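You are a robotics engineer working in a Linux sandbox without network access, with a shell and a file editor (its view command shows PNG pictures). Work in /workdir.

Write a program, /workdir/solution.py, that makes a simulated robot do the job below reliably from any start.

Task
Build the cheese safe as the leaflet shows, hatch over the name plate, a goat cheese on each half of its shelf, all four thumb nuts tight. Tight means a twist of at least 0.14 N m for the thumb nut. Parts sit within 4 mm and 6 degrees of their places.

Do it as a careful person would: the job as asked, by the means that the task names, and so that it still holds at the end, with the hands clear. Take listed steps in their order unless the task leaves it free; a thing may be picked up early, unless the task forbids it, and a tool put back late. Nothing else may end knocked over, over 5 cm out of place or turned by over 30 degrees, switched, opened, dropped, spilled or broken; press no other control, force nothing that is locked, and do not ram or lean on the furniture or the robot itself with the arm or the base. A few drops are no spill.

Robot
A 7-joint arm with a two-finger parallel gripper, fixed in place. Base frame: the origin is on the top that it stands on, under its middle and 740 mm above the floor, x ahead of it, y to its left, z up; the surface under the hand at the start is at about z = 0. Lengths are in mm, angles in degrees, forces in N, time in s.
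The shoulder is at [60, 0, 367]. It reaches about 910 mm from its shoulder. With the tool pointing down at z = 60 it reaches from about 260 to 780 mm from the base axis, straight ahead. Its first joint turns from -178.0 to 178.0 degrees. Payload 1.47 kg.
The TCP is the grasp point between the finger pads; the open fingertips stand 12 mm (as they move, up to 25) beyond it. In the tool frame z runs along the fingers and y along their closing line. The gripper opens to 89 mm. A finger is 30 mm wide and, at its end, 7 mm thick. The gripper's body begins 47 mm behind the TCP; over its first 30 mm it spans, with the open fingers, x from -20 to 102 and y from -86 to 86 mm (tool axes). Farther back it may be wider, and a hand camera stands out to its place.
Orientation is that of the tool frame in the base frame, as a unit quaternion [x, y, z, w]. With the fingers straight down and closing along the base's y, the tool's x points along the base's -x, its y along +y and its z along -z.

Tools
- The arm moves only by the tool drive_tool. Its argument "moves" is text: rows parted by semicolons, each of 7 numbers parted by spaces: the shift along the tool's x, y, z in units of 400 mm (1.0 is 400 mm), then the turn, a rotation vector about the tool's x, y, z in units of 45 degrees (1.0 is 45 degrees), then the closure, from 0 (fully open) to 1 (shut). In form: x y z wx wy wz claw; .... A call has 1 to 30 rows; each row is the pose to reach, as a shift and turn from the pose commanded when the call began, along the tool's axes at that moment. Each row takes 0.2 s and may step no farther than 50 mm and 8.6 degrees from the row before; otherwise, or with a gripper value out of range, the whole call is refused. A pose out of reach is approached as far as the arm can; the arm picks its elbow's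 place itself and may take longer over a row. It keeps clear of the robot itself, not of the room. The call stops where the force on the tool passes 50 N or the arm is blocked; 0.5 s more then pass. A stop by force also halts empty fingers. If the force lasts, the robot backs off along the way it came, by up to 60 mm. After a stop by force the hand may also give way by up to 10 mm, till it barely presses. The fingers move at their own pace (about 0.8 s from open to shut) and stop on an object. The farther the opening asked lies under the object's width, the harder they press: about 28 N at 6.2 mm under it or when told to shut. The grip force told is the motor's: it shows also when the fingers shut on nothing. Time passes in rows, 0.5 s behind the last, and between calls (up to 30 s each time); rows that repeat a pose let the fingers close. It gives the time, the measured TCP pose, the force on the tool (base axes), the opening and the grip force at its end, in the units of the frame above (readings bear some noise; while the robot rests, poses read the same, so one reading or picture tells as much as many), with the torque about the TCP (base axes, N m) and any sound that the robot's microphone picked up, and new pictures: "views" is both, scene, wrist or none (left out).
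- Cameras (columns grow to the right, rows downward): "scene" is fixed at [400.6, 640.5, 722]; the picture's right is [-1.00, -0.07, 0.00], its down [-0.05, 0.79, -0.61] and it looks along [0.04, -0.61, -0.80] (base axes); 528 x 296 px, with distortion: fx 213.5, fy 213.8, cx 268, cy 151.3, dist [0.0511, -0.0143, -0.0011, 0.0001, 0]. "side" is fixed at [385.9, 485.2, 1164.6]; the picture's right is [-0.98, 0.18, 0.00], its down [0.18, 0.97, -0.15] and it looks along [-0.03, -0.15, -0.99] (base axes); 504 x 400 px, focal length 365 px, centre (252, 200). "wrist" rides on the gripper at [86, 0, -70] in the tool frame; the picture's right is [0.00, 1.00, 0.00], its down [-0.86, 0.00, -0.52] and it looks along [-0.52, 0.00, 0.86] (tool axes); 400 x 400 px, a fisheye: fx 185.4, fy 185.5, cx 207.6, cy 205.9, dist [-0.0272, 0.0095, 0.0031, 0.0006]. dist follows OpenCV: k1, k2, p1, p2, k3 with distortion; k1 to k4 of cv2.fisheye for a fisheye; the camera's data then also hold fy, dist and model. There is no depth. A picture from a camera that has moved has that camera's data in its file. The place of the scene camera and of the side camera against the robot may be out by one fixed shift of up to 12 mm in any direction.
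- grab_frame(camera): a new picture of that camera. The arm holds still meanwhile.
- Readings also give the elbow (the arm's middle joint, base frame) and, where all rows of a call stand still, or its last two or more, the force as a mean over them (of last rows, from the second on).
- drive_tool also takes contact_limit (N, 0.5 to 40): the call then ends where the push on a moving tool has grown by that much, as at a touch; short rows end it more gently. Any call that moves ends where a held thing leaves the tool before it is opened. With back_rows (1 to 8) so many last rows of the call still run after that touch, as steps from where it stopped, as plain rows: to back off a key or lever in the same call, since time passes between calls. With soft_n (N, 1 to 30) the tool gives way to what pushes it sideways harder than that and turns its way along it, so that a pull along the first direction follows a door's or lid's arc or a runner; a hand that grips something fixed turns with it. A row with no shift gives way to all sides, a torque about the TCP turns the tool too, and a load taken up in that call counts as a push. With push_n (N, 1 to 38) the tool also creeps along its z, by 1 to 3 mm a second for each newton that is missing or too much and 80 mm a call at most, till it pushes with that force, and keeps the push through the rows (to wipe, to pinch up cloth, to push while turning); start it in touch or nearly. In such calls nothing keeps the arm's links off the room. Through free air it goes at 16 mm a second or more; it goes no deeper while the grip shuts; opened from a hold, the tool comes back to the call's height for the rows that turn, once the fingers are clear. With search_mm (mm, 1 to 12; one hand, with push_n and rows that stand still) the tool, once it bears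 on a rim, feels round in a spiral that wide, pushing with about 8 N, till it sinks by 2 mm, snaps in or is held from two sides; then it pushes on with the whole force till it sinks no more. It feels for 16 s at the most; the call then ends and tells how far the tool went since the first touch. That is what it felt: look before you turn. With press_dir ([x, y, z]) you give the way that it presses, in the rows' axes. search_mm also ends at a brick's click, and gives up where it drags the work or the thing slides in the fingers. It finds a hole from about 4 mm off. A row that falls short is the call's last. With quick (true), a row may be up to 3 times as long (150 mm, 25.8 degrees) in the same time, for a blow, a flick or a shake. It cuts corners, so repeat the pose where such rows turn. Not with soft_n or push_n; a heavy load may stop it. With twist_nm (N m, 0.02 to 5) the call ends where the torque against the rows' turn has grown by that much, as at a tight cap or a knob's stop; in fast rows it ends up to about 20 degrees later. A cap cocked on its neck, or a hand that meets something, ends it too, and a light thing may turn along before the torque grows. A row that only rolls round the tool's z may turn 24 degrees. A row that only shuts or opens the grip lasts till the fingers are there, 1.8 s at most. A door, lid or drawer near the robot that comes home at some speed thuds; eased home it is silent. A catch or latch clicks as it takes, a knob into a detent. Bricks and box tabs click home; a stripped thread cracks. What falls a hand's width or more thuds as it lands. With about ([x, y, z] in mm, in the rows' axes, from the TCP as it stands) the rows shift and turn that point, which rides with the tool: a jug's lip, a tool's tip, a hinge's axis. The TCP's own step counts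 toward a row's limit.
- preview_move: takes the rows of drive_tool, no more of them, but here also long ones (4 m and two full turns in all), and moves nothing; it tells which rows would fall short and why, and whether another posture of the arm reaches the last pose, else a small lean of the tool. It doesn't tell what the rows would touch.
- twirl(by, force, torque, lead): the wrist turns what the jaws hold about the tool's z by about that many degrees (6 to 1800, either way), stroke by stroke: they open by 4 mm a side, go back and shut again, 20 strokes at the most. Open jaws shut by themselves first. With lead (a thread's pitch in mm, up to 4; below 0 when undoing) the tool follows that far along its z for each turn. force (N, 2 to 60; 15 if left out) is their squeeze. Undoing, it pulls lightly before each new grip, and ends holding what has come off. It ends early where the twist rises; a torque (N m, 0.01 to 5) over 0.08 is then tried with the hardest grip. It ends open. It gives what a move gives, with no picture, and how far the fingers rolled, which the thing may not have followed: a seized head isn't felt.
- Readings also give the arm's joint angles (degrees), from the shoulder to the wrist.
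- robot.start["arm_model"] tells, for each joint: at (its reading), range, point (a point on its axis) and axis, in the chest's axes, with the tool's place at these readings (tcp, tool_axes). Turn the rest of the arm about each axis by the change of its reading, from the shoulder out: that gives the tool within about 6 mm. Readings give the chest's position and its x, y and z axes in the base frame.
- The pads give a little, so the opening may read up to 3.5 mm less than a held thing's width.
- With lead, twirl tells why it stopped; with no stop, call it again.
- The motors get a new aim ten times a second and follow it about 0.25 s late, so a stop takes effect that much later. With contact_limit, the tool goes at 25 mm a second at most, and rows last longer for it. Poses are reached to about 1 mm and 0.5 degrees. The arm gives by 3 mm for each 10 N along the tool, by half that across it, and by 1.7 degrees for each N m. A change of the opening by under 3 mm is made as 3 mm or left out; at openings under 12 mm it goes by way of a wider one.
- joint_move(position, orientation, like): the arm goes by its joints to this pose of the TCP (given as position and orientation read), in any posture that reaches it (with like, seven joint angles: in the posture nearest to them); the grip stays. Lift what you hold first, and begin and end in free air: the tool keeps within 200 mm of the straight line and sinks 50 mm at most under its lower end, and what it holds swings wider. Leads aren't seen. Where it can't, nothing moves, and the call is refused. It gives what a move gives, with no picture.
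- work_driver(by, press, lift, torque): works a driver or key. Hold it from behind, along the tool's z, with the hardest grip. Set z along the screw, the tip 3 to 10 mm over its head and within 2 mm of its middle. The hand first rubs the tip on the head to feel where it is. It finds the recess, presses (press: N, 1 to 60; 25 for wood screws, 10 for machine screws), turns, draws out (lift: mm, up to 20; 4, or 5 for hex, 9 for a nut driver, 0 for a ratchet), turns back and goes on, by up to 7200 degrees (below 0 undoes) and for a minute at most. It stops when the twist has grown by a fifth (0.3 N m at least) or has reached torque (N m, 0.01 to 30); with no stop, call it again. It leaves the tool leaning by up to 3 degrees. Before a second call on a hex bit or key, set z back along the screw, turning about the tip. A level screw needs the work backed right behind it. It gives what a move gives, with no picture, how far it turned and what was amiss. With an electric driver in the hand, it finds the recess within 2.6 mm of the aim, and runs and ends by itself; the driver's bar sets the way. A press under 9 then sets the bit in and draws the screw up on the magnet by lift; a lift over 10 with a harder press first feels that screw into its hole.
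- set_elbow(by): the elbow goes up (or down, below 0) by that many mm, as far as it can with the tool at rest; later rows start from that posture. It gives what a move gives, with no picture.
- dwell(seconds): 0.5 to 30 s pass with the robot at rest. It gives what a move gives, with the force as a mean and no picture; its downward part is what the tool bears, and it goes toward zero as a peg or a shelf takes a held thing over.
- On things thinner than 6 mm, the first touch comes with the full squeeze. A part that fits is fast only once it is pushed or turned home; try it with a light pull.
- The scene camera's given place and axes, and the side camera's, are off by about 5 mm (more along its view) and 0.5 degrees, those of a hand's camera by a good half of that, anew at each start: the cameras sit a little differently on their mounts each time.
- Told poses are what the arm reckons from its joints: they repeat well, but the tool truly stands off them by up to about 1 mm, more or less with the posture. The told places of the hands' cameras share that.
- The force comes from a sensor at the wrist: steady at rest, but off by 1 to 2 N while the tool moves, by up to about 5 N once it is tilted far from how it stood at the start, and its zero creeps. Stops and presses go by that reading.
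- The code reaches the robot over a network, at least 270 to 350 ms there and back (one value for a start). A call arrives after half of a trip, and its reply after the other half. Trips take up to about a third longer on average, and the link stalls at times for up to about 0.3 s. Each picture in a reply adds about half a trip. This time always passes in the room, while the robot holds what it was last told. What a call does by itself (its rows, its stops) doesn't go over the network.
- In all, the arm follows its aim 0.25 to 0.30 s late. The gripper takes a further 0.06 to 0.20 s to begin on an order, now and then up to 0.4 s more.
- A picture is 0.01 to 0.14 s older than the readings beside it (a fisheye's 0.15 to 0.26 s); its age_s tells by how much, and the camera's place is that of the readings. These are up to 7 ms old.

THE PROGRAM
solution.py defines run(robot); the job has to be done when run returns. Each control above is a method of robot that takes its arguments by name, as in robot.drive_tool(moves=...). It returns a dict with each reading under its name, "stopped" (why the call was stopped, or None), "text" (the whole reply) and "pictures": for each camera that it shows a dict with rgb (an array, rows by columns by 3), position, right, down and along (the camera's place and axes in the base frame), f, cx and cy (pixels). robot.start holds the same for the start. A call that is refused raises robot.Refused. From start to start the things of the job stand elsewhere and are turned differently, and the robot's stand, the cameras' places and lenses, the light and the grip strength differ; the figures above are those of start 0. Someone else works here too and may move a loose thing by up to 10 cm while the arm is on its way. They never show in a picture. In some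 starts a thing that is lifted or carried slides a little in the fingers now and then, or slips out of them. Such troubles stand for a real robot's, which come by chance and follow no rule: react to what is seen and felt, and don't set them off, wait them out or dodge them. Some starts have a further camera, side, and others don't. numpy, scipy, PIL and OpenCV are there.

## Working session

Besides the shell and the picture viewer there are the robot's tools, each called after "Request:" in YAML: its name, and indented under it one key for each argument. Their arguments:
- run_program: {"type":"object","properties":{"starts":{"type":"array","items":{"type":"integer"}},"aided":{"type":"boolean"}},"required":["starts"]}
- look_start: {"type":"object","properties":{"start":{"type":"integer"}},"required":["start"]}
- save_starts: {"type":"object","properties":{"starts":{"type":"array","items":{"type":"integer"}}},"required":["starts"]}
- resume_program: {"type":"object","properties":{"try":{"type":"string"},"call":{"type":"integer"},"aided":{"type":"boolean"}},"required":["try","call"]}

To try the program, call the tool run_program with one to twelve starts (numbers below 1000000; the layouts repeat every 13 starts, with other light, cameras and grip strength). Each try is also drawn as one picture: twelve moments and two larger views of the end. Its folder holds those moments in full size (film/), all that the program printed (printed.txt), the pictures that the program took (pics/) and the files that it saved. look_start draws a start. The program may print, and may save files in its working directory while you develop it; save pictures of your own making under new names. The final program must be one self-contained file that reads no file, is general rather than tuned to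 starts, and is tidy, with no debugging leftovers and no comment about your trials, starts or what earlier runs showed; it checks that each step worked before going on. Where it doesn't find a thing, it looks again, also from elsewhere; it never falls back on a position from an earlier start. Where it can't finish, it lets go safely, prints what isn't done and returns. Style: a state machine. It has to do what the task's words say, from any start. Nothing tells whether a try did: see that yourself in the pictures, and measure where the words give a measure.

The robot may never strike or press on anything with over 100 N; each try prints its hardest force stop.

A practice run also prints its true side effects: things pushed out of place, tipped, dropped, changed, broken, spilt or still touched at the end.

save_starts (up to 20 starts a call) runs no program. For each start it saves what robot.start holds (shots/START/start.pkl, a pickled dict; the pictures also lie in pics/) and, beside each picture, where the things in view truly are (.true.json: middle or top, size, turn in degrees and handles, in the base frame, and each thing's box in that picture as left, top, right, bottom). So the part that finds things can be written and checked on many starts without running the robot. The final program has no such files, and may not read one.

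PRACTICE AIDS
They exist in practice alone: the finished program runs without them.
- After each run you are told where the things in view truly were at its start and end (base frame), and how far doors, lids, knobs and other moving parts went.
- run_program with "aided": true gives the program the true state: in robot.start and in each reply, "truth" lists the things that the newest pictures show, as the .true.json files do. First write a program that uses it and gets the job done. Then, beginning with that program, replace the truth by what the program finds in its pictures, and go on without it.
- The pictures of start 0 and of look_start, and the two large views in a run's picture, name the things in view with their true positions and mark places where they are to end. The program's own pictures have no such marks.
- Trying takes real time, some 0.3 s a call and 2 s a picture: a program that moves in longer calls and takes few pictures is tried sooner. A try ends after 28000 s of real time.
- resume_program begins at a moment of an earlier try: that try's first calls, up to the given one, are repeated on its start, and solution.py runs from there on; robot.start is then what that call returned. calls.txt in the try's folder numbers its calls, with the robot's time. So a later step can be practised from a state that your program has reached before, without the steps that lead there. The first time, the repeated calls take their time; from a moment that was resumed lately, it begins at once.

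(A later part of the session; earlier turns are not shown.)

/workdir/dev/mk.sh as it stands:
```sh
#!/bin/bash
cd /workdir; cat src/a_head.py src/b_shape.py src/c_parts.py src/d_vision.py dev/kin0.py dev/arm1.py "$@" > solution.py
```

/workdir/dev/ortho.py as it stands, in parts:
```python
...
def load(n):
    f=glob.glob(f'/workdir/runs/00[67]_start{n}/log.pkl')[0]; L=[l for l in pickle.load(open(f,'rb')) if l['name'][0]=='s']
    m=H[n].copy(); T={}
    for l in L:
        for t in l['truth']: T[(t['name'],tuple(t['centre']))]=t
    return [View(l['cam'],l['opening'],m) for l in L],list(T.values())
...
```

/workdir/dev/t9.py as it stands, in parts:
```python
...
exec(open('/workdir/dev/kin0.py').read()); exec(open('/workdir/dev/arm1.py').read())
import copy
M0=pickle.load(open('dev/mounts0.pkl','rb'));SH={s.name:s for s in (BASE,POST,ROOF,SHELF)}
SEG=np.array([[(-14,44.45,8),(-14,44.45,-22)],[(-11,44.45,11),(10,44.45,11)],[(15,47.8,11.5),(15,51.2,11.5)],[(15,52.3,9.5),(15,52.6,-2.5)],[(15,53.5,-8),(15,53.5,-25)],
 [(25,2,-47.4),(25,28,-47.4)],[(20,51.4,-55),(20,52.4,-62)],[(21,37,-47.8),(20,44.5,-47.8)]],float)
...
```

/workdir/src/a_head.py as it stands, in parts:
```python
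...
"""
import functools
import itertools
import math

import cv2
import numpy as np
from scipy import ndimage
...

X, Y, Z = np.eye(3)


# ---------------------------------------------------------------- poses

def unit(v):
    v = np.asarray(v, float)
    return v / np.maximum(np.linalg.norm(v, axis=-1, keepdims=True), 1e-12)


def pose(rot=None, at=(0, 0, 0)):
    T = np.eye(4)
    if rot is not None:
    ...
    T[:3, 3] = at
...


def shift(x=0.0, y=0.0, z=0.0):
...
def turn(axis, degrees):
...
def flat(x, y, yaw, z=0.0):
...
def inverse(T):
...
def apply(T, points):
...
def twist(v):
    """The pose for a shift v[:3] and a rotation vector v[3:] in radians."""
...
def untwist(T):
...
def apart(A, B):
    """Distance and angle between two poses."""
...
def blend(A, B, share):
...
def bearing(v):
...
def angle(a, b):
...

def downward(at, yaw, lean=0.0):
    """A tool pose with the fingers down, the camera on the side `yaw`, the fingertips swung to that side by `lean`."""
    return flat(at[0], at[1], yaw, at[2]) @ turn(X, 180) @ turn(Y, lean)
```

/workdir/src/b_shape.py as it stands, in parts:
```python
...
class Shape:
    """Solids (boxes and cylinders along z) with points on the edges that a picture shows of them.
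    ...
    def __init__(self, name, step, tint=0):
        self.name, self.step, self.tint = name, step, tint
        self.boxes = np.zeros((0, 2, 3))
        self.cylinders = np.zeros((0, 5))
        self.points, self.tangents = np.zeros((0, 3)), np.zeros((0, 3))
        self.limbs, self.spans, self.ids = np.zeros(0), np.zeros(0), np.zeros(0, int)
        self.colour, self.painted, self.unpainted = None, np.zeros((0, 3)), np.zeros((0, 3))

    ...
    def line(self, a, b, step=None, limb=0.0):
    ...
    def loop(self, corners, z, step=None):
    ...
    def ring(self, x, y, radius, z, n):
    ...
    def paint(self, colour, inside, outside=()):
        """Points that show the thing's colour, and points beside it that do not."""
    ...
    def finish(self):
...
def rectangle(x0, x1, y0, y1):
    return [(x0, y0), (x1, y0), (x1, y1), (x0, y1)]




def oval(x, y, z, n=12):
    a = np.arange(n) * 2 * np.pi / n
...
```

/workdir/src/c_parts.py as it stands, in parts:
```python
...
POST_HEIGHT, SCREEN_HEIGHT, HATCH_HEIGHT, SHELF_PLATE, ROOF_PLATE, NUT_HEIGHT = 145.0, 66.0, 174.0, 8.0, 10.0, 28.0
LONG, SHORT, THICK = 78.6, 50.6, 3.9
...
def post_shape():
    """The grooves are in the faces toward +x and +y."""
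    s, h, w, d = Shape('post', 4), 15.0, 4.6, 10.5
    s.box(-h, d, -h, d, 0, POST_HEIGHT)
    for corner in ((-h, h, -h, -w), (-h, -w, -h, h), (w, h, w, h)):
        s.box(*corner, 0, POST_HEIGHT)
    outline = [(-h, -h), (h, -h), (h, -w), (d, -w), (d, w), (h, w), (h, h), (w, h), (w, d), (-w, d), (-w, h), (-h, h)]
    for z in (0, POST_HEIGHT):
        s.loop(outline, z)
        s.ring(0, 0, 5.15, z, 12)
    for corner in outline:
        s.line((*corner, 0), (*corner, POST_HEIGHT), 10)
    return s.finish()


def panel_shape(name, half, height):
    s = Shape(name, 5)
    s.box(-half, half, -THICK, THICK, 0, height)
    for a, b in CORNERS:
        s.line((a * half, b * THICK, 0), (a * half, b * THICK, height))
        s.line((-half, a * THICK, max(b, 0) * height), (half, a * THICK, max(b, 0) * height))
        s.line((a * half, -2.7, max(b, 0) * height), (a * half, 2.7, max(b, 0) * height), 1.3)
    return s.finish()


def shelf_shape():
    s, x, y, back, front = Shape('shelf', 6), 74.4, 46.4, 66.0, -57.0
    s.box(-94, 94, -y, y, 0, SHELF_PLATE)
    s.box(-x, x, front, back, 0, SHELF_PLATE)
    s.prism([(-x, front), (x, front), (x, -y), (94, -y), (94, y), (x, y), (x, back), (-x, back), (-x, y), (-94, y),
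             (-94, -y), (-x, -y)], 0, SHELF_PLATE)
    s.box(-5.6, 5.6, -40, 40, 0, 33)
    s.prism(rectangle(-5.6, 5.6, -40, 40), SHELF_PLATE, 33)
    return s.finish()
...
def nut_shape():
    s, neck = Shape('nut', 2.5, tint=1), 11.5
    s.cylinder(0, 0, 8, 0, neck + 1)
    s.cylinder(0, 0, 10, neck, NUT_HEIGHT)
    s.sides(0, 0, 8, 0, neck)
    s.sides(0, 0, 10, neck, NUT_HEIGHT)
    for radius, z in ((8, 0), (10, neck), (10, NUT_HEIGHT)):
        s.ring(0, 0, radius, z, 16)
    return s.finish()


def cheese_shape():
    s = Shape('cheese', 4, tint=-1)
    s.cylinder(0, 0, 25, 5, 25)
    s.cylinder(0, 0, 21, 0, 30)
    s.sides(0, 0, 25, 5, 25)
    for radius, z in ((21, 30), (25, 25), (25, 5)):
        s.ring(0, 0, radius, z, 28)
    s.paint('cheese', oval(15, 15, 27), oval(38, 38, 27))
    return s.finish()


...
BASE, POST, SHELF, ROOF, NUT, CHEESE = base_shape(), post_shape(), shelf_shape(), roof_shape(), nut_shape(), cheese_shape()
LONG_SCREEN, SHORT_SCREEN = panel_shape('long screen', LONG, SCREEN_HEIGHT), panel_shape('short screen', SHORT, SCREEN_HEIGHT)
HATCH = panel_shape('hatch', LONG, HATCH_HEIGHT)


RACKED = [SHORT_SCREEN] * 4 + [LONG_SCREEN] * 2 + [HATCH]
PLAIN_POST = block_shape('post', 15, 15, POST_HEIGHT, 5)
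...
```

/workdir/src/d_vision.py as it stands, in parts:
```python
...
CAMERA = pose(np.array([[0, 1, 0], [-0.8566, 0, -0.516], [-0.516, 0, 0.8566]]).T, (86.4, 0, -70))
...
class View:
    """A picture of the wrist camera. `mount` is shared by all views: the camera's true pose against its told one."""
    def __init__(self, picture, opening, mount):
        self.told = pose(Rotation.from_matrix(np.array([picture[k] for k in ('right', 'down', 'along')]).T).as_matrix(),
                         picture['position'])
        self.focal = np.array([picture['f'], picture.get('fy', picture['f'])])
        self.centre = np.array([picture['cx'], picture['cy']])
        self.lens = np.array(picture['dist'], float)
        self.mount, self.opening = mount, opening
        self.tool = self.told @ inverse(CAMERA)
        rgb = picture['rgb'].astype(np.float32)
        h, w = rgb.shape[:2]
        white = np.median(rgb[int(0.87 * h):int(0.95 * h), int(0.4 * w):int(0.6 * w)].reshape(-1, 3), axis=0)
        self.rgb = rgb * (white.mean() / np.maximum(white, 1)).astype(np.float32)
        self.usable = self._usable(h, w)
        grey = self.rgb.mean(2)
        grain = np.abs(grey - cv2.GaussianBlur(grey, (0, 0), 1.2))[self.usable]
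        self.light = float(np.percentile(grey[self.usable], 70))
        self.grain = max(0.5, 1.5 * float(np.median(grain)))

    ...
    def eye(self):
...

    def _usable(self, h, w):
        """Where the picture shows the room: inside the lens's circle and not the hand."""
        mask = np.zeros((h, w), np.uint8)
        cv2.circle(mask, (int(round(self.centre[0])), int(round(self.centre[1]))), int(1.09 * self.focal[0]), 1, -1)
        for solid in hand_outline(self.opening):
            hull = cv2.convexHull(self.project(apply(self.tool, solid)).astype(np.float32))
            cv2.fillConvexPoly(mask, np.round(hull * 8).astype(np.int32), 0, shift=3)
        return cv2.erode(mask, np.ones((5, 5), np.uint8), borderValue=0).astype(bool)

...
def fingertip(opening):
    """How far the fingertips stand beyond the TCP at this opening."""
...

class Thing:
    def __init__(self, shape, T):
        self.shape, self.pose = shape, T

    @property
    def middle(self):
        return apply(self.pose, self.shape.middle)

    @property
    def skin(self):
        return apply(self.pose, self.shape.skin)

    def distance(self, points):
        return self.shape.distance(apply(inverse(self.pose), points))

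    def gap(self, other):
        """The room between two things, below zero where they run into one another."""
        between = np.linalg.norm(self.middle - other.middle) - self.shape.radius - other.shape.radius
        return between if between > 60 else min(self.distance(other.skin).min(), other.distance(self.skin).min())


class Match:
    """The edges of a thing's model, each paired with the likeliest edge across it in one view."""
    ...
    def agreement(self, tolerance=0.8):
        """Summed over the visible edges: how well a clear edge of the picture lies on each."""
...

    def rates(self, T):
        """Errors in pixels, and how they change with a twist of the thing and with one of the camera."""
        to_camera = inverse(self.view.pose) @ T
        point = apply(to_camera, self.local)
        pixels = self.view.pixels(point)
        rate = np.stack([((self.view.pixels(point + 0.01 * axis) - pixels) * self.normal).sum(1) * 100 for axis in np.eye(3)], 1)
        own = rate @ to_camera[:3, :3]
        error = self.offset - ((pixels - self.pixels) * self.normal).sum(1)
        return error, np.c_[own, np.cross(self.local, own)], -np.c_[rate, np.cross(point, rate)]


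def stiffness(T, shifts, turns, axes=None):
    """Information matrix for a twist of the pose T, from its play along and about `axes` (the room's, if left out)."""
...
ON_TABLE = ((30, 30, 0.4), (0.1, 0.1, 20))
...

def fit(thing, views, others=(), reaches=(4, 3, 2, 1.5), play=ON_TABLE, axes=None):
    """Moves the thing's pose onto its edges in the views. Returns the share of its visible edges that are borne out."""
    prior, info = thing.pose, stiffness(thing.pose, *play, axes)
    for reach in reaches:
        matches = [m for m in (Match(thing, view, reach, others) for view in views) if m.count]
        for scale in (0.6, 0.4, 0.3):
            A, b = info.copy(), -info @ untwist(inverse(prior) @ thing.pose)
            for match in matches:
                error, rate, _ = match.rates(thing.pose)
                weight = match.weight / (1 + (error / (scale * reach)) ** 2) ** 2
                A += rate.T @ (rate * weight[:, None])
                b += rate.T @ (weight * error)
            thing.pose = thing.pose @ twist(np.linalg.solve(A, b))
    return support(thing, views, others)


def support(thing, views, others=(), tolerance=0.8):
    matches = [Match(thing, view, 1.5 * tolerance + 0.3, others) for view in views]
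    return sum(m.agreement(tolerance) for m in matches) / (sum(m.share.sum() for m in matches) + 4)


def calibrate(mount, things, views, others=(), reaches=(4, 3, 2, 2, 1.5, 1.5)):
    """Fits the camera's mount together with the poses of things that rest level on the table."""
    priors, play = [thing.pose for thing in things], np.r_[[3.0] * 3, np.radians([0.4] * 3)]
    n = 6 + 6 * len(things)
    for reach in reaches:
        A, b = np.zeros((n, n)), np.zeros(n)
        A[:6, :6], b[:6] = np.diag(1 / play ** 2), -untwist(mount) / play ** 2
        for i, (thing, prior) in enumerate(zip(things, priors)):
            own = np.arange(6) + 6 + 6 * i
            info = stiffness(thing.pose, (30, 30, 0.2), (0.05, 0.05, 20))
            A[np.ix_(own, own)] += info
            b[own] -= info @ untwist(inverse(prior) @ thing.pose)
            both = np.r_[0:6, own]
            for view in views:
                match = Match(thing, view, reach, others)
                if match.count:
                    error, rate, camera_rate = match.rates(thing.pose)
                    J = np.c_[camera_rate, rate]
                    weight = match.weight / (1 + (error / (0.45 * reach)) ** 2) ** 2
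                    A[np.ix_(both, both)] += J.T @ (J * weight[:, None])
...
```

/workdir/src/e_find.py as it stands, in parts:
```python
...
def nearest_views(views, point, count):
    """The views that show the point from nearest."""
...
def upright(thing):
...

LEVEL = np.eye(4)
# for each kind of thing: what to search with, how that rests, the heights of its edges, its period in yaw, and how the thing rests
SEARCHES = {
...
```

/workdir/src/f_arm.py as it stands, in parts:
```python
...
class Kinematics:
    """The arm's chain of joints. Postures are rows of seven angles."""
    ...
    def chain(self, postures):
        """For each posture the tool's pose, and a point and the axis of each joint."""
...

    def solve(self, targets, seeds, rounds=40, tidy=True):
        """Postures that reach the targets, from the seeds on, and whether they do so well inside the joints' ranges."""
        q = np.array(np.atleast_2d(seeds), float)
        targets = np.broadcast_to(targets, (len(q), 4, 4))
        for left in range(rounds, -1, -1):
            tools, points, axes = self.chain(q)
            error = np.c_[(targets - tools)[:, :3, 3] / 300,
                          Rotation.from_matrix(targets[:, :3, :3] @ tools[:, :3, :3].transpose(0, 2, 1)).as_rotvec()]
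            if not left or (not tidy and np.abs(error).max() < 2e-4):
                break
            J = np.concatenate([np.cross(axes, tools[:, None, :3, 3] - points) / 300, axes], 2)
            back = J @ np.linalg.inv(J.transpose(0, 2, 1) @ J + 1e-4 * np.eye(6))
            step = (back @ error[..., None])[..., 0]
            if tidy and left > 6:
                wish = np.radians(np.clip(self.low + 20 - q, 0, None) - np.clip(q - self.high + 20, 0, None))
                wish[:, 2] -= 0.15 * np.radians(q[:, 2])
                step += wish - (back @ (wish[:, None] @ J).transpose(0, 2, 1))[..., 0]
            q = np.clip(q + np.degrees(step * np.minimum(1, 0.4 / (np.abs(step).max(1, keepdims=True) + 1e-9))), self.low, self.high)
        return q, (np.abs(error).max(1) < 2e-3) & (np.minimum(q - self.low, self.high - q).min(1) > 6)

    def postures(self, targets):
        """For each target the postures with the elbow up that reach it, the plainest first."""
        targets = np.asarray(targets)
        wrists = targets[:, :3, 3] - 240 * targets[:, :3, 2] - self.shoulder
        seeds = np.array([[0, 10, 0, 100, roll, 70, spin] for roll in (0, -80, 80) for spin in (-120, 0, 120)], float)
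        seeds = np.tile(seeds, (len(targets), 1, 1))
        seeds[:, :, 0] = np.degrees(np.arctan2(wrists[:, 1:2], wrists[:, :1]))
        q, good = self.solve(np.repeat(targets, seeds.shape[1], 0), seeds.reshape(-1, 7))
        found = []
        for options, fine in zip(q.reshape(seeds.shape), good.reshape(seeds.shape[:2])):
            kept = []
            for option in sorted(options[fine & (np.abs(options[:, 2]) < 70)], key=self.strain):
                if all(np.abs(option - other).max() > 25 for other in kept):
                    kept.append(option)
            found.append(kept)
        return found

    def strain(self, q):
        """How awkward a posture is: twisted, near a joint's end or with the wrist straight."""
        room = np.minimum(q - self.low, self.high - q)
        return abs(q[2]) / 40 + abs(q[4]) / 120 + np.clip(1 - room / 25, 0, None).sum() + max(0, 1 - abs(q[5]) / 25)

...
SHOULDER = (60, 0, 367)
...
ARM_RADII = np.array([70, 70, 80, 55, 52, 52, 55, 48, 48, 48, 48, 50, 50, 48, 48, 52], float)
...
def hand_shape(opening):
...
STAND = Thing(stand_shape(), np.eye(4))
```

View /workdir/v/a.png

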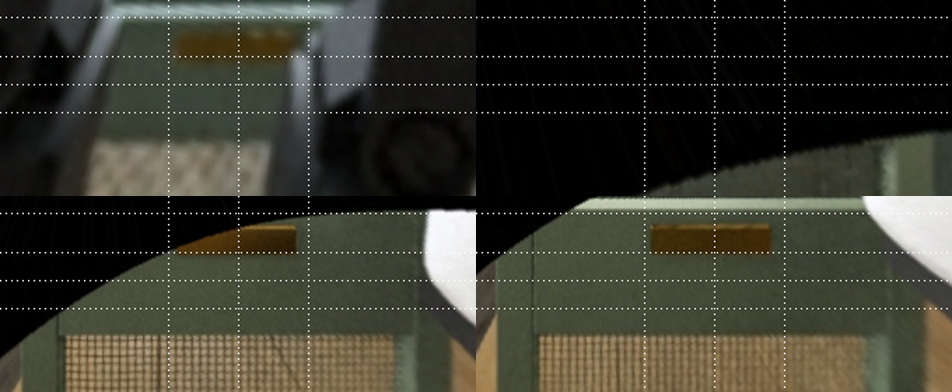

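```bash
cd /workdir; cp -r src /tmp/src_old; python - <<'E'
import re
p='src/a_head.py';s=open(p).read()
s=s.replace("import functools\n","import enum\nimport functools\n").replace("import math\n\n","import math\nfrom collections import Counter, namedtuple\n\n")
s=s.replace('''def downward(''','''def about(pivot, T):
    """The motion T, carried out about a pivot instead of the origin."""
    return shift(*pivot) @ T @ shift(*-np.asarray(pivot, float))


def downward(''')
s=s.replace("X, Y, Z = np.eye(3)\n","X, Y, Z = np.eye(3)\nLEVEL = np.eye(4)\n\n\nclass Trouble(Exception):\n    \"\"\"A step did not work as planned.\"\"\"\n")
open(p,'w').write(s)
p='src/b_shape.py';s=open(p).read()
s=s.replace("        self.colour, self.painted, self.unpainted = None,","        self.mirrors = [LEVEL]  # the motions that leave the thing looking the same\n        self.colour, self.painted, self.unpainted = None,")
s=s.replace("[(x0, y0), (x1, y0), (x1, y1), (x0, y1)]\n\n\n\n\n","[(x0, y0), (x1, y0), (x1, y1), (x0, y1)]\n\n\n")
open(p,'w').write(s.rstrip('\n')+'\n\n\n')
p='src/c_parts.py';s=open(p).read()
s=s.replace("""        s.line((*corner, 0), (*corner, POST_HEIGHT), 10)
""","""        s.line((*corner, 0), (*corner, POST_HEIGHT), 10)
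    s.mirrors.append(about((0, 0, POST_HEIGHT / 2), turn(unit(X + Y), 180)))
""")
s=s.replace("""(a * half, 2.7, max(b, 0) * height), 1.3)
    return s.finish()
""","""(a * half, 2.7, max(b, 0) * height), 1.3)
    s.mirrors.append(turn(Z, 180))
    return s.finish()


def hatch_shape():
    \"\"\"The brass pull is on the face toward -y.\"\"\"
    s = panel_shape('hatch', LONG, HATCH_HEIGHT)
    s.mirrors = [LEVEL]
    s.loop(rectangle(-21.5, 21.5, -THICK - 2, -THICK), 170)
    return s
""")
s=s.replace("HATCH = panel_shape('hatch', LONG, HATCH_HEIGHT)\n\n\n","HATCH = hatch_shape()\n")
s=s.replace("""        s.ring(0, 0, radius, z, 16)
""","""        s.ring(0, 0, radius, z, 16)
    s.mirrors = [turn(Z, a) for a in range(0, 360, 30)]
""")
s=s.replace("""    s.paint('cheese', oval(15, 15, 27), oval(38, 38, 27))
""","""    s.mirrors = [turn(Z, a) for a in range(0, 360, 30)]
""")
open(p,'w').write(s.rstrip('\n')+'\n\n\n')

p='src/d_vision.py';s=open(p).read()
s=s.replace("self.usable = self._usable(h, w)\n","self.mask()\n")
s=s.replace('''    def _usable(self, h, w):
        """Where the picture shows the room: inside the lens's circle and not the hand."""
        mask = np.zeros((h, w), np.uint8)''','''    def mask(self):
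        """Marks where the picture shows the room: inside the lens's circle and not the hand."""
        mask = np.zeros(self.rgb.shape[:2], np.uint8)''')
s=s.replace("        return cv2.erode(mask,","        self.usable = cv2.erode(mask,")
s=s.replace('''class Thing:
    def __init__(self, shape, T):
        self.shape, self.pose = shape, T
''','''class Thing:
    """A shape at a pose. `carrier` is the thing that it sits in, if any."""

    def __init__(self, shape, T, carrier=None):
        self.shape, self.pose, self.carrier = shape, T, carrier
''')
i=s.index('def fit(thing');s=s[:i]+'''def fit(thing, views, others=(), reaches=(4, 3, 2, 1.5), play=ON_TABLE, axes=None):
    """Moves a thing, with those of the others that it carries, onto its edges in the views. Returns their support."""
    prior, info = thing.pose, stiffness(thing.pose, *play, axes)
    seats = [(part, inverse(thing.pose) @ part.pose) for part in with_riders(thing, others)]
    for reach in reaches:
        matches = [(match, seat) for part, seat in seats for view in views if (match := Match(part, view, reach, others)).count]
        for scale in (0.6, 0.4, 0.3):
            A, b = info.copy(), -info @ untwist(inverse(prior) @ thing.pose)
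            for match, seat in matches:
                error, rate, _ = match.rates(thing.pose, seat)
                weight = match.weight / (1 + (error / (scale * reach)) ** 2) ** 2
                A += rate.T @ (rate * weight[:, None])
                b += rate.T @ (weight * error)
            thing.pose = thing.pose @ twist(np.linalg.solve(A, b))
        for part, seat in seats:
            part.pose = thing.pose @ seat
    return support(thing, views, others)


def with_riders(thing, others):
    return [thing] + [other for other in others if other.carrier is thing]


def support(thing, views, others=(), tolerance=0.8):
    """The share of a thing's visible edges that the views bear out."""
    matches = [Match(part, view, 1.5 * tolerance + 0.3, others) for part in with_riders(thing, others) for view in views]
    return sum(m.agreement(tolerance) for m in matches) / (sum(m.share.sum() for m in matches) + 4)


def open_hand_shape():
    """The edges of the fully open hand that the wrist camera sees."""
    s = Shape('open hand', 2)
    for a, b, step in (((-13.54, 44.26, 8), (-13.53, 44.15, -22), 2), ((-11, 44.55, 10.28), (9.99, 44.46, 10.15), 2),
                       ((14.52, 47.81, 10.83), (14.55, 51.21, 10.85), 1), ((16.04, 51.26, 9.52), (16.24, 51.24, -2.48), 2),
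                       ((12.27, 55.12, -7.94), (12.04, 55.37, -24.93), 2), ((25.34, 2, -47.46), (24.94, 28, -47.59), 2),
                       ((25.04, 47.46, -56), (24.65, 48.71, -62.93), 1), ((25.38, 37.15, -48.62), (24.71, 43.83, -51), 1)):
        for side in (1, -1):
            s.line(np.multiply(a, (1, side, 1)), np.multiply(b, (1, side, 1)), step)
    return s


def calibrate(views, things=()):
    """Fits the camera's mount to the open hand, which stands still in all views, and to things that rest on the table."""
    mount, steady = views[0].mount, copy.copy(views[0])
    steady.rgb, steady.usable, steady.grain = np.mean([view.rgb for view in views], 0), np.ones_like(steady.usable), 1.0
    hand = Thing(open_hand_shape(), steady.tool)

    def merit(offset):
        mount[:] = shift(*offset)
        return Match(hand, steady, 2.5).agreement(1.5)

    if not things:
        merit(max(itertools.product(np.arange(-4.5, 5, 1.5), np.arange(-4.5, 5, 1.5), np.arange(-12, 13, 3)), key=merit))
    play, n = np.r_[2, 2, 5, np.radians([0.3] * 3)], 6 + 6 * len(things)
    for reach in (3, 3, 2, 2, 1.5, 1.5, 1.5):
        A, b = np.zeros((n, n)), np.zeros(n)
        A[:6, :6], b[:6] = np.diag(1 / play ** 2), -untwist(mount) / play ** 2
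        sightings = [(hand, steady, np.arange(6), 1)]
        for i, thing in enumerate(things):
            own, info = np.arange(6) + 6 + 6 * i, stiffness(thing.pose, (30, 30, 1), (0.25, 0.25, 20))
            A[np.ix_(own, own)] += info
            b[own] -= info @ untwist(inverse(flat(*thing.pose[:2, 3], bearing(thing.pose[:3, 0]))) @ thing.pose)
            sightings += [(thing, view, np.r_[0:6, own], 0.05) for view in nearest_views(views, thing.middle, 8)]
        for thing, view, unknowns, trust in sightings:
            match = Match(thing, view, reach, () if thing is hand else things)
            if match.count:
                error, rate, camera_rate = match.rates(thing.pose)
                J = np.c_[camera_rate, rate][:, :len(unknowns)]
                weight = trust * match.weight / (1 + (error / (0.45 * reach)) ** 2) ** 2
                A[np.ix_(unknowns, unknowns)] += J.T @ (J * weight[:, None])
                b[unknowns] += J.T @ (weight * error)
        step = np.linalg.solve(A, b).reshape(-1, 6)
        mount[:] = mount @ twist(step[0])
        for thing, change in zip(things, step[1:]):
            thing.pose = thing.pose @ twist(change)
    for view in views:
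        view.mask()


'''
s=s.replace('''    def rates(self, T):
        """Errors in pixels, and how they change with a twist of the thing and with one of the camera."""
        to_camera = inverse(self.view.pose) @ T
        point = apply(to_camera, self.local)''','''    def rates(self, T, seat=LEVEL):
        """Errors in pixels with the thing at T @ seat, and how they change with a twist of T and with one of the camera."""
        to_camera, local = inverse(self.view.pose) @ T, apply(seat, self.local)
        point = apply(to_camera, local)''').replace("np.cross(self.local, own)","np.cross(local, own)")
open(p,'w').write(s)
p='src/a_head.py';s=open(p).read().replace("import enum\n","import copy\nimport enum\n");open(p,'w').write(s.rstrip('\n')+'\n\n\n')
p='src/e_find.py';s=open(p).read().replace("LEVEL = np.eye(4)\n","");open(p,'w').write(s.strip('\n')+'\n\n\n')
p='src/f_arm.py';s=open(p).read();open(p,'w').write(s.strip('\n')+'\n\n\n')
p='src/b_shape.py';s=open(p).read();open(p,'w').write(s.strip('\n')+'\n\n\n')
E
cat > src/g_plan.py <<'E'
# ---------------------------------------------------------------- planning

FAR = 60.0         # room beyond this is not measured
LEAST_ROOM = 2.5   # round the hand on straight moves
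ARM_ROOM = 12.0    # round the arm on straight moves
SWING_ROOM = 28.0  # round everything on swings
CRUISE = 205.0     # the height at which straight moves end and swings begin, where the arm can reach it
BACK_OFF = 40.0    # how far the open hand stands behind a grasp
SWEEP = np.array([750, 750, 500, 600, 350, 350, 150])  # the farthest that anything moves for a radian of each joint

# the tool's pose in a thing's frame, the width that the jaws close on, their opening on the way there, and its drawbacks
Grasp = namedtuple('Grasp', 'shape tool width opening cost')
# tool poses from a grasp out into free air, with the posture at the last of them
Way = namedtuple('Way', 'tools posture cost')
# the ways to a thing's place with the open hand and with the thing
Access = namedtuple('Access', 'grasp place empty loaded cost')
# taking a thing and putting it down; `job` is None if that only brings it to a better place
Plan = namedtuple('Plan', 'pick put job cost')


def load_at(tool, grasp):
    return Thing(grasp.shape, tool @ inverse(grasp.tool))


class Obstacles:
    """A cloud of points on the things that a move has to keep clear of."""

    def __init__(self, things):
        self.points = np.vstack([thing.skin for thing in (STAND, *things)])
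        self.tree = cKDTree(self.points)

    def room(self, thing):
        shape, local = thing.shape, apply(inverse(thing.pose), self.points)
        return shape.distance(local[((local > shape.low - FAR) & (local < shape.high + FAR)).all(1)]).min(initial=FAR)

    def hand_room(self, tool, opening):
        return min(self.room(hand_at(tool, opening)), lowest(tool, opening))

    def arm_room(self, balls, tool, opening, grasp=None):
        """Room round the arm, and between its upper part and the hand or its load."""
        room = (np.minimum(self.tree.query(balls)[0], balls[:, 2]) - ARM_RADII).min()
        upper, radii = np.vstack([balls[:3], SHOULDER]), np.r_[ARM_RADII[:3], 100]
        for part in [hand_at(tool, opening)] + ([load_at(tool, grasp)] if grasp else []):
            room = min(room, (part.distance(upper) - radii).min())
        return room


def hand_at(tool, opening):
    return Thing(hand_shape(round(opening)), tool)


def lowest(tool, opening, grasp=None):
    """The height of the lowest point of the hand and its load."""
    height = apply(tool, hand_shape(round(opening)).corners)[:, 2].min()
    return min(height, load_at(tool, grasp).skin[:, 2].min()) if grasp else height


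class Planner:
    def __init__(self, kinematics):
        self.arm = kinematics

    def access(self, grasp, place, things):
        """Plans taking a thing from a pose or putting it there; None if the hand or the arm has no room for that."""
        tool = place @ grasp.tool
        back = [tool @ shift(z=-BACK_OFF * share) for share in (0, 0.33, 0.67, 1)]
        if tool[2, 2] > 0.1 or any(things.hand_room(T, grasp.opening) < LEAST_ROOM for T in back):
            return None
        lift = self._lift(tool, grasp, things)
        for posture in self.arm.postures(tool) if lift else ():
            empty = self.leave(posture, back, things, grasp.opening, left=Thing(grasp.shape, place))
            loaded = empty and self.leave(posture, lift, things, grasp.width, grasp)
            if loaded:
                return Access(grasp, place, empty, loaded, self.arm.strain(posture) + max(empty.cost, loaded.cost))
        return None

    @staticmethod
    def _lift(tool, grasp, things):
        """Tool poses straight up until the load is free of what it sits in; None if something is over it."""
        tools, allowed = [tool], min(things.room(load_at(tool, grasp)), 3) - 2
        while len(tools) < 12:
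            tools.append(shift(z=20) @ tools[-1])
            room = things.room(load_at(tools[-1], grasp))
            if room < allowed or things.hand_room(tools[-1], grasp.width) < LEAST_ROOM:
                return None
            if room > 8:
                return tools
        return None

    def leave(self, posture, first, things, opening, grasp=None, left=None):
        """A way that begins with the given tool poses and goes on into free air, past the thing that was `left`."""
        outward = unit((first[-1][:3, 3] - SHOULDER) * (1, 1, 0))
        for detour, direction in enumerate((Z, Z + 0.6 * outward, Z - 0.6 * outward, -first[-1][:3, 2], Z + 1.5 * outward)):
            tools = first + [shift(*unit(direction) * 20 * i) @ first[-1] for i in range(1, 15)]
            postures, good = self.arm.solve(np.array(tools), np.tile(posture, (len(tools), 1)), 25, tidy=False)
            good[1:] &= np.abs(np.diff(postures, axis=0)).max(1) < 15
            way, tightest, arm_tightest = None, FAR, FAR
            for i, (tool, balls) in enumerate(zip(tools, self.arm.balls(postures)[0])):
                room = things.hand_room(tool, opening)
                if i >= len(first) - 1:
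                    room = min(room, things.room(load_at(tool, grasp)) if grasp else FAR,
                               hand_at(tool, opening).distance(left.skin).min() if left else FAR)
                tightest, arm_tightest = min(tightest, room), min(arm_tightest, things.arm_room(balls, tool, opening, grasp))
                if not good[i] or tightest < LEAST_ROOM or arm_tightest < ARM_ROOM:
                    break
                if i >= len(first) - 1 and room > 0.6 * SWING_ROOM:
                    short = max(0, CRUISE - lowest(tool, opening, grasp)) + 3 * max(0, SWING_ROOM + 4 - room)
                    cost = 0.3 * detour + short / 100 + 3 * max(0, 1 - tightest / 8) + 2 * max(0, 1 - arm_tightest / 35)
                    way = Way(tools[:i + 1], postures[i], cost)
                    if not short:
                        break
            if way or i < len(first):
                return way
        return None

    def room(self, posture, things, opening, grasp=None, floor=0.0):
        """The least room round the arm, the hand and its load, with nothing allowed below `floor`."""
        (balls,), (tool,) = self.arm.balls(posture)
        return min(things.hand_room(tool, opening), things.arm_room(balls, tool, opening, grasp) + 8,
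                   things.room(load_at(tool, grasp)) if grasp else FAR, lowest(tool, opening, grasp) - floor)

    def swing(self, start, goal, things, opening, grasp=None):
        """Postures from one to the other, between which the joints may turn evenly (two random trees that meet)."""
        floor = min(lowest(tool, opening, grasp) for tool in self.arm.chain([start, goal])[0]) - 2 * SWING_ROOM
        room = functools.partial(self.room, things=things, opening=opening, grasp=grasp, floor=max(floor, 0))
        ends = [(q, room(q) - 3) for q in (start, goal)]

        def length(a, b):
            return np.abs(np.radians(b - a)) @ SWEEP + 1

        def advance(a, b):
            """The farthest posture on the way from a to b that is reached freely."""
            gone, last = 0, a
            while gone < length(a, b):
                q = a + (b - a) * gone / length(a, b)
                spare = room(q) - min(SWING_ROOM, *(free + 0.06 * length(q, end) for end, free in ends))
                if spare < 0:
                    return last
                gone, last = gone + spare + 15, q
            return b

        trees, random = ([[start]], [[goal]]), np.random.default_rng(0)
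        for attempt in range(700):
            own, other = trees if attempt % 2 == 0 else trees[::-1]
            spread = np.array([12, 10, 10, 12, 12, 15, 25]) * min(0.5 + attempt / 25, 3)
            aim = own[0][0] + (other[0][0] - own[0][0]) * random.uniform() ** 2 + random.normal((0, -10, 0, 0, 0, 0, 0), spread)
            aim = np.clip(aim, self.arm.low + 8, self.arm.high - 8) if attempt else start
            path = min(own, key=lambda path: length(path[-1], aim))
            own.append(path + [advance(path[-1], aim)])
            joint = own[-1][-1]
            path = min(other, key=lambda path: length(path[-1], joint))
            other.append(path + [advance(path[-1], joint)])
            if other[-1][-1] is joint:
                path, short = trees[0][-1] + trees[1][-1][-2::-1], [start]
                while len(path) > 1:
                    path = path[next((i for i in range(len(path) - 1, 1, -1) if advance(path[0], path[i]) is path[i]), 1):]
                    short.append(path[0])
                return short
        raise Trouble('no free way for the arm')

    def viewpoint(self, target, things, opening, posture, least_height, eyes=()):
        """A posture near the given one in which the camera sees the target from close by, and from aside of `eyes`."""
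        tiers = itertools.product((0, 20, -20, 40, -40, 60), (0, 50, 100, 170))
        for lean, farther in sorted(tiers, key=lambda tier: abs(tier[0]) * 2 + tier[1]):
            back = min(max(110, (least_height - target[2]) / math.cos(math.radians(lean))), 260) + farther
            tools = [downward(target, yaw, lean) @ shift(z=-back) for yaw in range(0, 360, 30)]
            tools = [tool for tool in tools if things.hand_room(tool, opening) > SWING_ROOM and lowest(tool, opening) > least_height - 40
                     and all(angle(apply(tool, CAMERA[:3, 3]) - target, eye - target) > 24 for eye in eyes)]
            options = [q for tool in tools for q in self.arm.postures(tool)[:2]]
            options.sort(key=lambda q: self.arm.strain(q) + np.abs(np.radians(q - posture)) @ SWEEP / 500)
            for option in options:
                if self.room(option, things, opening) > SWING_ROOM - 4:
                    return option
        return None

    def carry(self, thing, grasps, goals, things, patience=0.5, accept=lambda place: True):
        """The best plan that takes the thing with one of the grasps and puts it at one of the goals (job, pose)."""
        best = None
        for grasp in sorted(grasps, key=lambda grasp: grasp.cost):
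            if best and grasp.cost > best.cost - patience:
                break
            pick = self.access(grasp, thing.pose, things)
            for job, place in goals if pick else ():
                if best and grasp.cost + pick.cost > best.cost - patience:
                    break
                put = self.access(grasp, place, things)
                if put and (not best or grasp.cost + pick.cost + put.cost < best.cost) and accept(place):
                    best = Plan(pick, put, job, grasp.cost + pick.cost + put.cost)
        return best


# ---------------------------------------------------------------- grasps

def grasps_from_above(shape, spots, yaws, leans, width, opening, cost=lambda tool: 0.0):
    tools = [(downward(spot, yaw, lean), lean) for spot in spots for yaw in yaws for lean in leans]
    return [Grasp(shape, tool, width, opening, abs(lean) / 15 + cost(tool)) for tool, lean in tools]


@functools.cache
def fitting_grasps(shape):
    """The grasps with which a part can be put in its place."""
    if shape is POST:
        return grasps_from_above(POST, [(0, 0, 135)], range(0, 360, 90), range(-30, 31, 10), 30, 48)
    if shape is NUT:
        return grasps_from_above(NUT, [(0, 0, 41)], range(0, 360, 30), [0], 20, 36)
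    if shape is CHEESE:
        return grasps_from_above(CHEESE, [(0, 0, 25)], range(0, 360, 30), range(-20, 21, 10), 50, 64)
    if shape is SHELF:
        return grasps_from_above(SHELF, [(0, y, 38) for y in (-20, 0, 20)], (90, -90), range(-50, 51, 10), 12, 28,
                                 lambda tool: abs(tool[1, 3]) / 30)
    if shape is ROOF:
        return grasps_from_above(ROOF, [(0, 0, 45)], (0, 180), range(-40, 41, 10), 14, 32)
    half, top = shape.high[0], shape.high[2]
    return grasps_from_above(shape, [(x * half, 0, top + 5) for x in (-0.4, -0.2, 0, 0.2, 0.4)], (0, 180), range(-24, 25, 12), 8, 22,
                             lambda tool: abs(tool[0, 3]) / 30 + (abs(apply(tool, CAMERA[:3, 3])[0]) < half + 12))


def moving_grasps(thing):
    """The grasps with which a thing can be taken as it rests, to be put down elsewhere or in another attitude."""
    shape, leans = thing.shape, (0, 20, -20, 35, -35, 45, -45, 55, -55, 70, -70)
    if shape is SHELF:
        return fitting_grasps(SHELF) + grasps_from_above(SHELF, [(0, 0, 33)], (0, 180), range(-50, 51, 10), 80, 89, lambda tool: 1)
    if shape in (LONG_SCREEN, SHORT_SCREEN):
        half, top = shape.high[0], shape.high[2]
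        return fitting_grasps(shape) + [
            Grasp(shape, downward((side * (half - 4), 0, top - 4), yaw, side * lean * (1 if yaw else -1)), 8, 20, lean / 30)
            for side in (1, -1) for yaw in (0, 180) for lean in (45, 55, 65, 75)]
    if shape not in (POST, NUT):
        return fitting_grasps(shape)
    if shape is POST and upright(thing):
        return grasps_from_above(POST, [(0, 0, 130)], range(0, 360, 90), leans, 30, 48)
    width = 2 * shape.high[0]
    if upright(thing):
        frame, spots = flat(*thing.middle[:2], 0, thing.middle[2]), [(0, 0, yaw, width, 16) for yaw in range(0, 360, 30)]
    else:
        axis = thing.pose[:3, 2]
        faces = [side * thing.pose[:3, i] for side in (1, -1) for i in (0, 1)] if shape is POST else [unit(Z - axis[2] * axis)]
        up = max(faces, key=lambda normal: normal[2])
        frame = pose(np.c_[axis, np.cross(up, axis), up], thing.middle)
        if shape is POST:
            spots = [(x, z, yaw, width, spare) for x in (-50, -25, 0, 25, 50) for yaw in (0, 180) for z, spare in ((-10, 16), (-10, 7), (10.8, 12))]
        else:
            spots = [(x, -6.8, yaw, width, 14) for x in (-1, 2) for yaw in (0, 180)] + [(0, -6.8, yaw, NUT_HEIGHT, 14) for yaw in (90, -90)]
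    grasps = []
    for (x, z, yaw, across, spare), lean in itertools.product(spots, leans):
        tips = (x, 0, z + 15.5 * abs(math.sin(math.radians(lean))))
        tool = inverse(thing.pose) @ frame @ downward(tips, yaw, lean) @ shift(z=-fingertip(across))
        if z <= 0 or not lean:
            grasps.append(Grasp(shape, tool, across, across + spare, abs(lean) / 60 + (across > width) + (spare < 10) + 3 * (z > 0)))
    return grasps


E
python - <<'E'
p='/workdir/src/f_arm.py';s=open(p).read()
i=s.index("    def postures(");j=s.index("    def strain(")
s=s[:i]+'''    def postures(self, target):
        """Postures with the elbow up that reach the target, the plainest first."""
        wrist = target[:3, 3] - 240 * target[:3, 2] - self.shoulder
        seeds = [[bearing(wrist) - swivel / 2, 10, swivel, 100, roll, 70, spin]
                 for swivel, roll in ((0, 0), (0, -80), (0, 80), (-50, 0), (50, 0)) for spin in (-120, 0, 120)]
        options, good = self.solve(target, seeds)
        kept = []
        for option in sorted(options[good & (np.abs(options[:, 2]) < 80)], key=self.strain):
            if all(np.abs(option - other).max() > 25 for other in kept):
                kept.append(option)
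        return kept

'''+s[j:]
s=s.replace("        targets = np.broadcast_to(targets, (len(q), 4, 4))\n","        targets, swivel = np.broadcast_to(targets, (len(q), 4, 4)), q[:, 2].copy()\n")
s=s.replace("wish[:, 2] -= 0.15 * np.radians(q[:, 2])","wish[:, 2] += 0.15 * np.radians(swivel - q[:, 2])")
s=s.replace("def solve(self, targets, seeds, rounds=40, tidy=True):","def solve(self, targets, seeds, rounds=32, tidy=True):")
open(p,'w').write(s)
E
cat > src/h_robot.py <<'E'
# ---------------------------------------------------------------- driving the robot

FULLY_OPEN = 88.9
GIVE = np.r_[0.15, 0.15, 0.3, np.radians([1.7] * 3)]  # how the tool gives, along its axes, for a N or a N m


class Arm:
    """The robot's controls in terms of poses. `tool` is the commanded pose, reckoned as the camera's told place is."""

    def __init__(self, robot):
        self.robot, self.kinematics = robot, Kinematics(robot.start)
        self.mount, self.bias = np.eye(4), np.eye(4)
        self._read(robot.start)
        self.tool, self.asked = self.reading, self.opening

    def _read(self, reply):
        self.reading = pose(Rotation.from_quat(reply['orientation']).as_matrix(), reply['position'])
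        self.posture = np.array(reply['joint angles'], float)
        self.wrench = np.r_[reply['force'], reply['wrist_torque']]
        self.opening, self.squeeze, self.stopped = reply['opening'], reply['finger_force'], reply.get('stopped')

    def _call(self, control, target=None, **arguments):
        """Runs a control that is to bring the tool to the target. Returns whether it did."""
        try:
            reply = control(**arguments)
        except self.robot.Refused as refusal:
            raise Trouble(f'a move was refused: {refusal}') from refusal
        self._read(reply)
        reached = self.reading @ self.bias
        arrived = target is not None and not self.stopped and all(np.less(apart(reached, target), (8, 4)))
        self.tool = target if arrived else reached
        return arrived

    def attempt(self, *targets, step=25.0, **options):
        """Moves the tool straight through the targets, in rows of `step` at most. Returns whether it got there."""
        rows, last = [], self.tool
        for target in targets:
            distance, turning = apart(last, target)
            n = max(1, math.ceil(distance / step - 0.01), math.ceil(turning / min(6, step)))
            rows += [blend(last, target, (i + 1) / n) for i in range(n)]
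            last = target
        closure = np.clip(1 - self.asked / FULLY_OPEN, 0, 1)
        for batch in (rows[i:i + 30] for i in range(0, len(rows), 30)):
            twists = [untwist(inverse(self.tool) @ row) / np.repeat([400, math.pi / 4], 3) for row in batch]
            moves = '; '.join(' '.join(f'{value:.6f}' for value in (*row, closure)) for row in twists)
            if not self._call(self.robot.drive_tool, batch[-1], moves=moves, **options):
                return False
        return True

    def move(self, *targets, **options):
        if not self.attempt(*targets, **options):
            raise Trouble(self.stopped or 'the arm fell short')

    def grip(self, opening):
        self.asked = opening
        self.move(self.tool)

    def swing(self, postures):
        """Turns the joints through the postures, in legs so short that the tool's path is the planned one."""
        for a, b in zip(postures, postures[1:]):
            for q in np.linspace(a, b, 1 + math.ceil((np.abs(b - a) / (45, 30, 45, 35, 60, 45, 120)).max()))[1:]:
                target = self.kinematics.chain(q)[0][0]
                if not self._call(self.robot.joint_move, target, position=target[:3, 3].tolist(), like=q.tolist(),
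                                  orientation=Rotation.from_matrix(target[:3, :3]).as_quat().tolist()):
                    raise Trouble(self.stopped or 'the arm fell short')

    def twirl(self, **arguments):
        self._call(self.robot.twirl, **arguments)
        self.asked = self.opening

    def look(self):
        view = View(self.robot.grab_frame(camera='wrist')['pictures']['wrist'], self.opening, self.mount)
        self.tool, self.bias = view.tool, inverse(self.reading) @ view.tool
        return view

    def deflection(self, wrench):
        """The twist by which the tool gives to a force and a torque, these in the room's axes."""
        return GIVE * (wrench.reshape(2, 3) @ self.tool[:3, :3]).ravel()


def lattice(pitches, reaches):
    """Offsets (x, y, yaw) on a grid with these pitches, nearest first, within an ellipsoid with these half axes."""
    axes = [np.arange(-int(reach / pitch), int(reach / pitch) + 1) * pitch for pitch, reach in zip(pitches, reaches)]
    spots = np.array(list(itertools.product(*axes)))
    away = np.linalg.norm(spots / np.maximum(reaches, 1e-6), axis=1)
    return [flat(*spots[i]) for i in np.argsort(away, kind='stable')[1:] if away[i] <= 1.01]


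class Feeler:
    """Lowers a held part by touch. The part is told to be at `place @ offset @ part`, where `offset` is found on the way."""

    def __init__(self, arm, held, place):
        self.arm, self.held, self.place, self.zero = arm, held, place, arm.wrench
        self.offset, self.part = LEVEL, inverse(place) @ arm.tool @ held

    @property
    def force(self):
        """The force on the part, in the axes of its place."""
        return (self.arm.wrench - self.zero)[:3] @ self.place[:3, :3]

    @property
    def height(self):
        """How high the part truly is over its place."""
        return (self.offset @ self.part)[2, 3] + GIVE[2] * self.force[2]

    def go(self, *parts, offset=None, **options):
        self.offset, self.part = self.offset if offset is None else offset, parts[-1]
        self.arm.move(*(self.place @ self.offset @ part @ inverse(self.held) for part in parts), **options)

    def relax(self):
        """Lets the offset follow the forces from the side."""
        wrench = (self.arm.wrench - self.zero) * (1, 1, 0, 1, 1, 1)
        wrench -= np.clip(wrench, *np.outer((-1, 1), np.repeat([0.3, 0.025], 3)))
        eased = self.arm.tool @ twist(self.arm.deflection(wrench))
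        self.offset = inverse(self.place) @ eased @ self.held @ inverse(self.part)

    def lower(self, goal, step, touch, offsets=(), pivot=(0, 0, 0)):
        """Moves the part to `goal` step by step. Where it lands on something, tries the offsets. Returns whether it got there."""
        start, corners = self.part, np.array([[-LONG, 0, 0], [LONG, 0, 0]])
        n = max(1, math.ceil(np.abs(apply(goal, corners) - apply(start, corners))[:, 2].max() / step))
        for i in range(1, n + 1):
            self.relax()
            self.go(blend(start, goal, i / n), step=max(step / 2, 2))
            if self.force[2] > touch and not self._search(offsets, pivot, touch):
                return False
        return True

    def _search(self, offsets, pivot, touch):
        landed, origin, lift = self.part, self.offset, shift(z=0.5 * self.force[2] + 0.8)
        deeper = shift(z=min(0, 0.3 * (self.force[2] - touch) - 0.45)) @ landed
        for offset in offsets:
            here, there = inverse(about(pivot, offset) @ origin) @ self.offset, about(pivot, offset) @ origin
            self.go(here @ lift @ landed, here @ lift @ landed, lift @ landed, lift @ landed, deeper, offset=there)
            if self.force[2] < 0.8 * touch:
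                return True
        return False

    def nudge(self, direction, farthest, touch, back):
        """Shifts the part sideways till it bears on something, then back by `back`."""
        for _ in range(math.ceil(farthest / 0.7)):
            self.go(self.part, offset=shift(*0.7 * direction) @ self.offset)
            if -self.force @ direction > touch:
                break
        self.relax()
        self.go(self.part, offset=shift(*-back * direction) @ self.offset)

    def unload(self):
        self.relax()
        self.go(shift(z=GIVE[2] * max(self.force[2] - 0.5, 0)) @ self.part)


E
```

```text
(no output)
```

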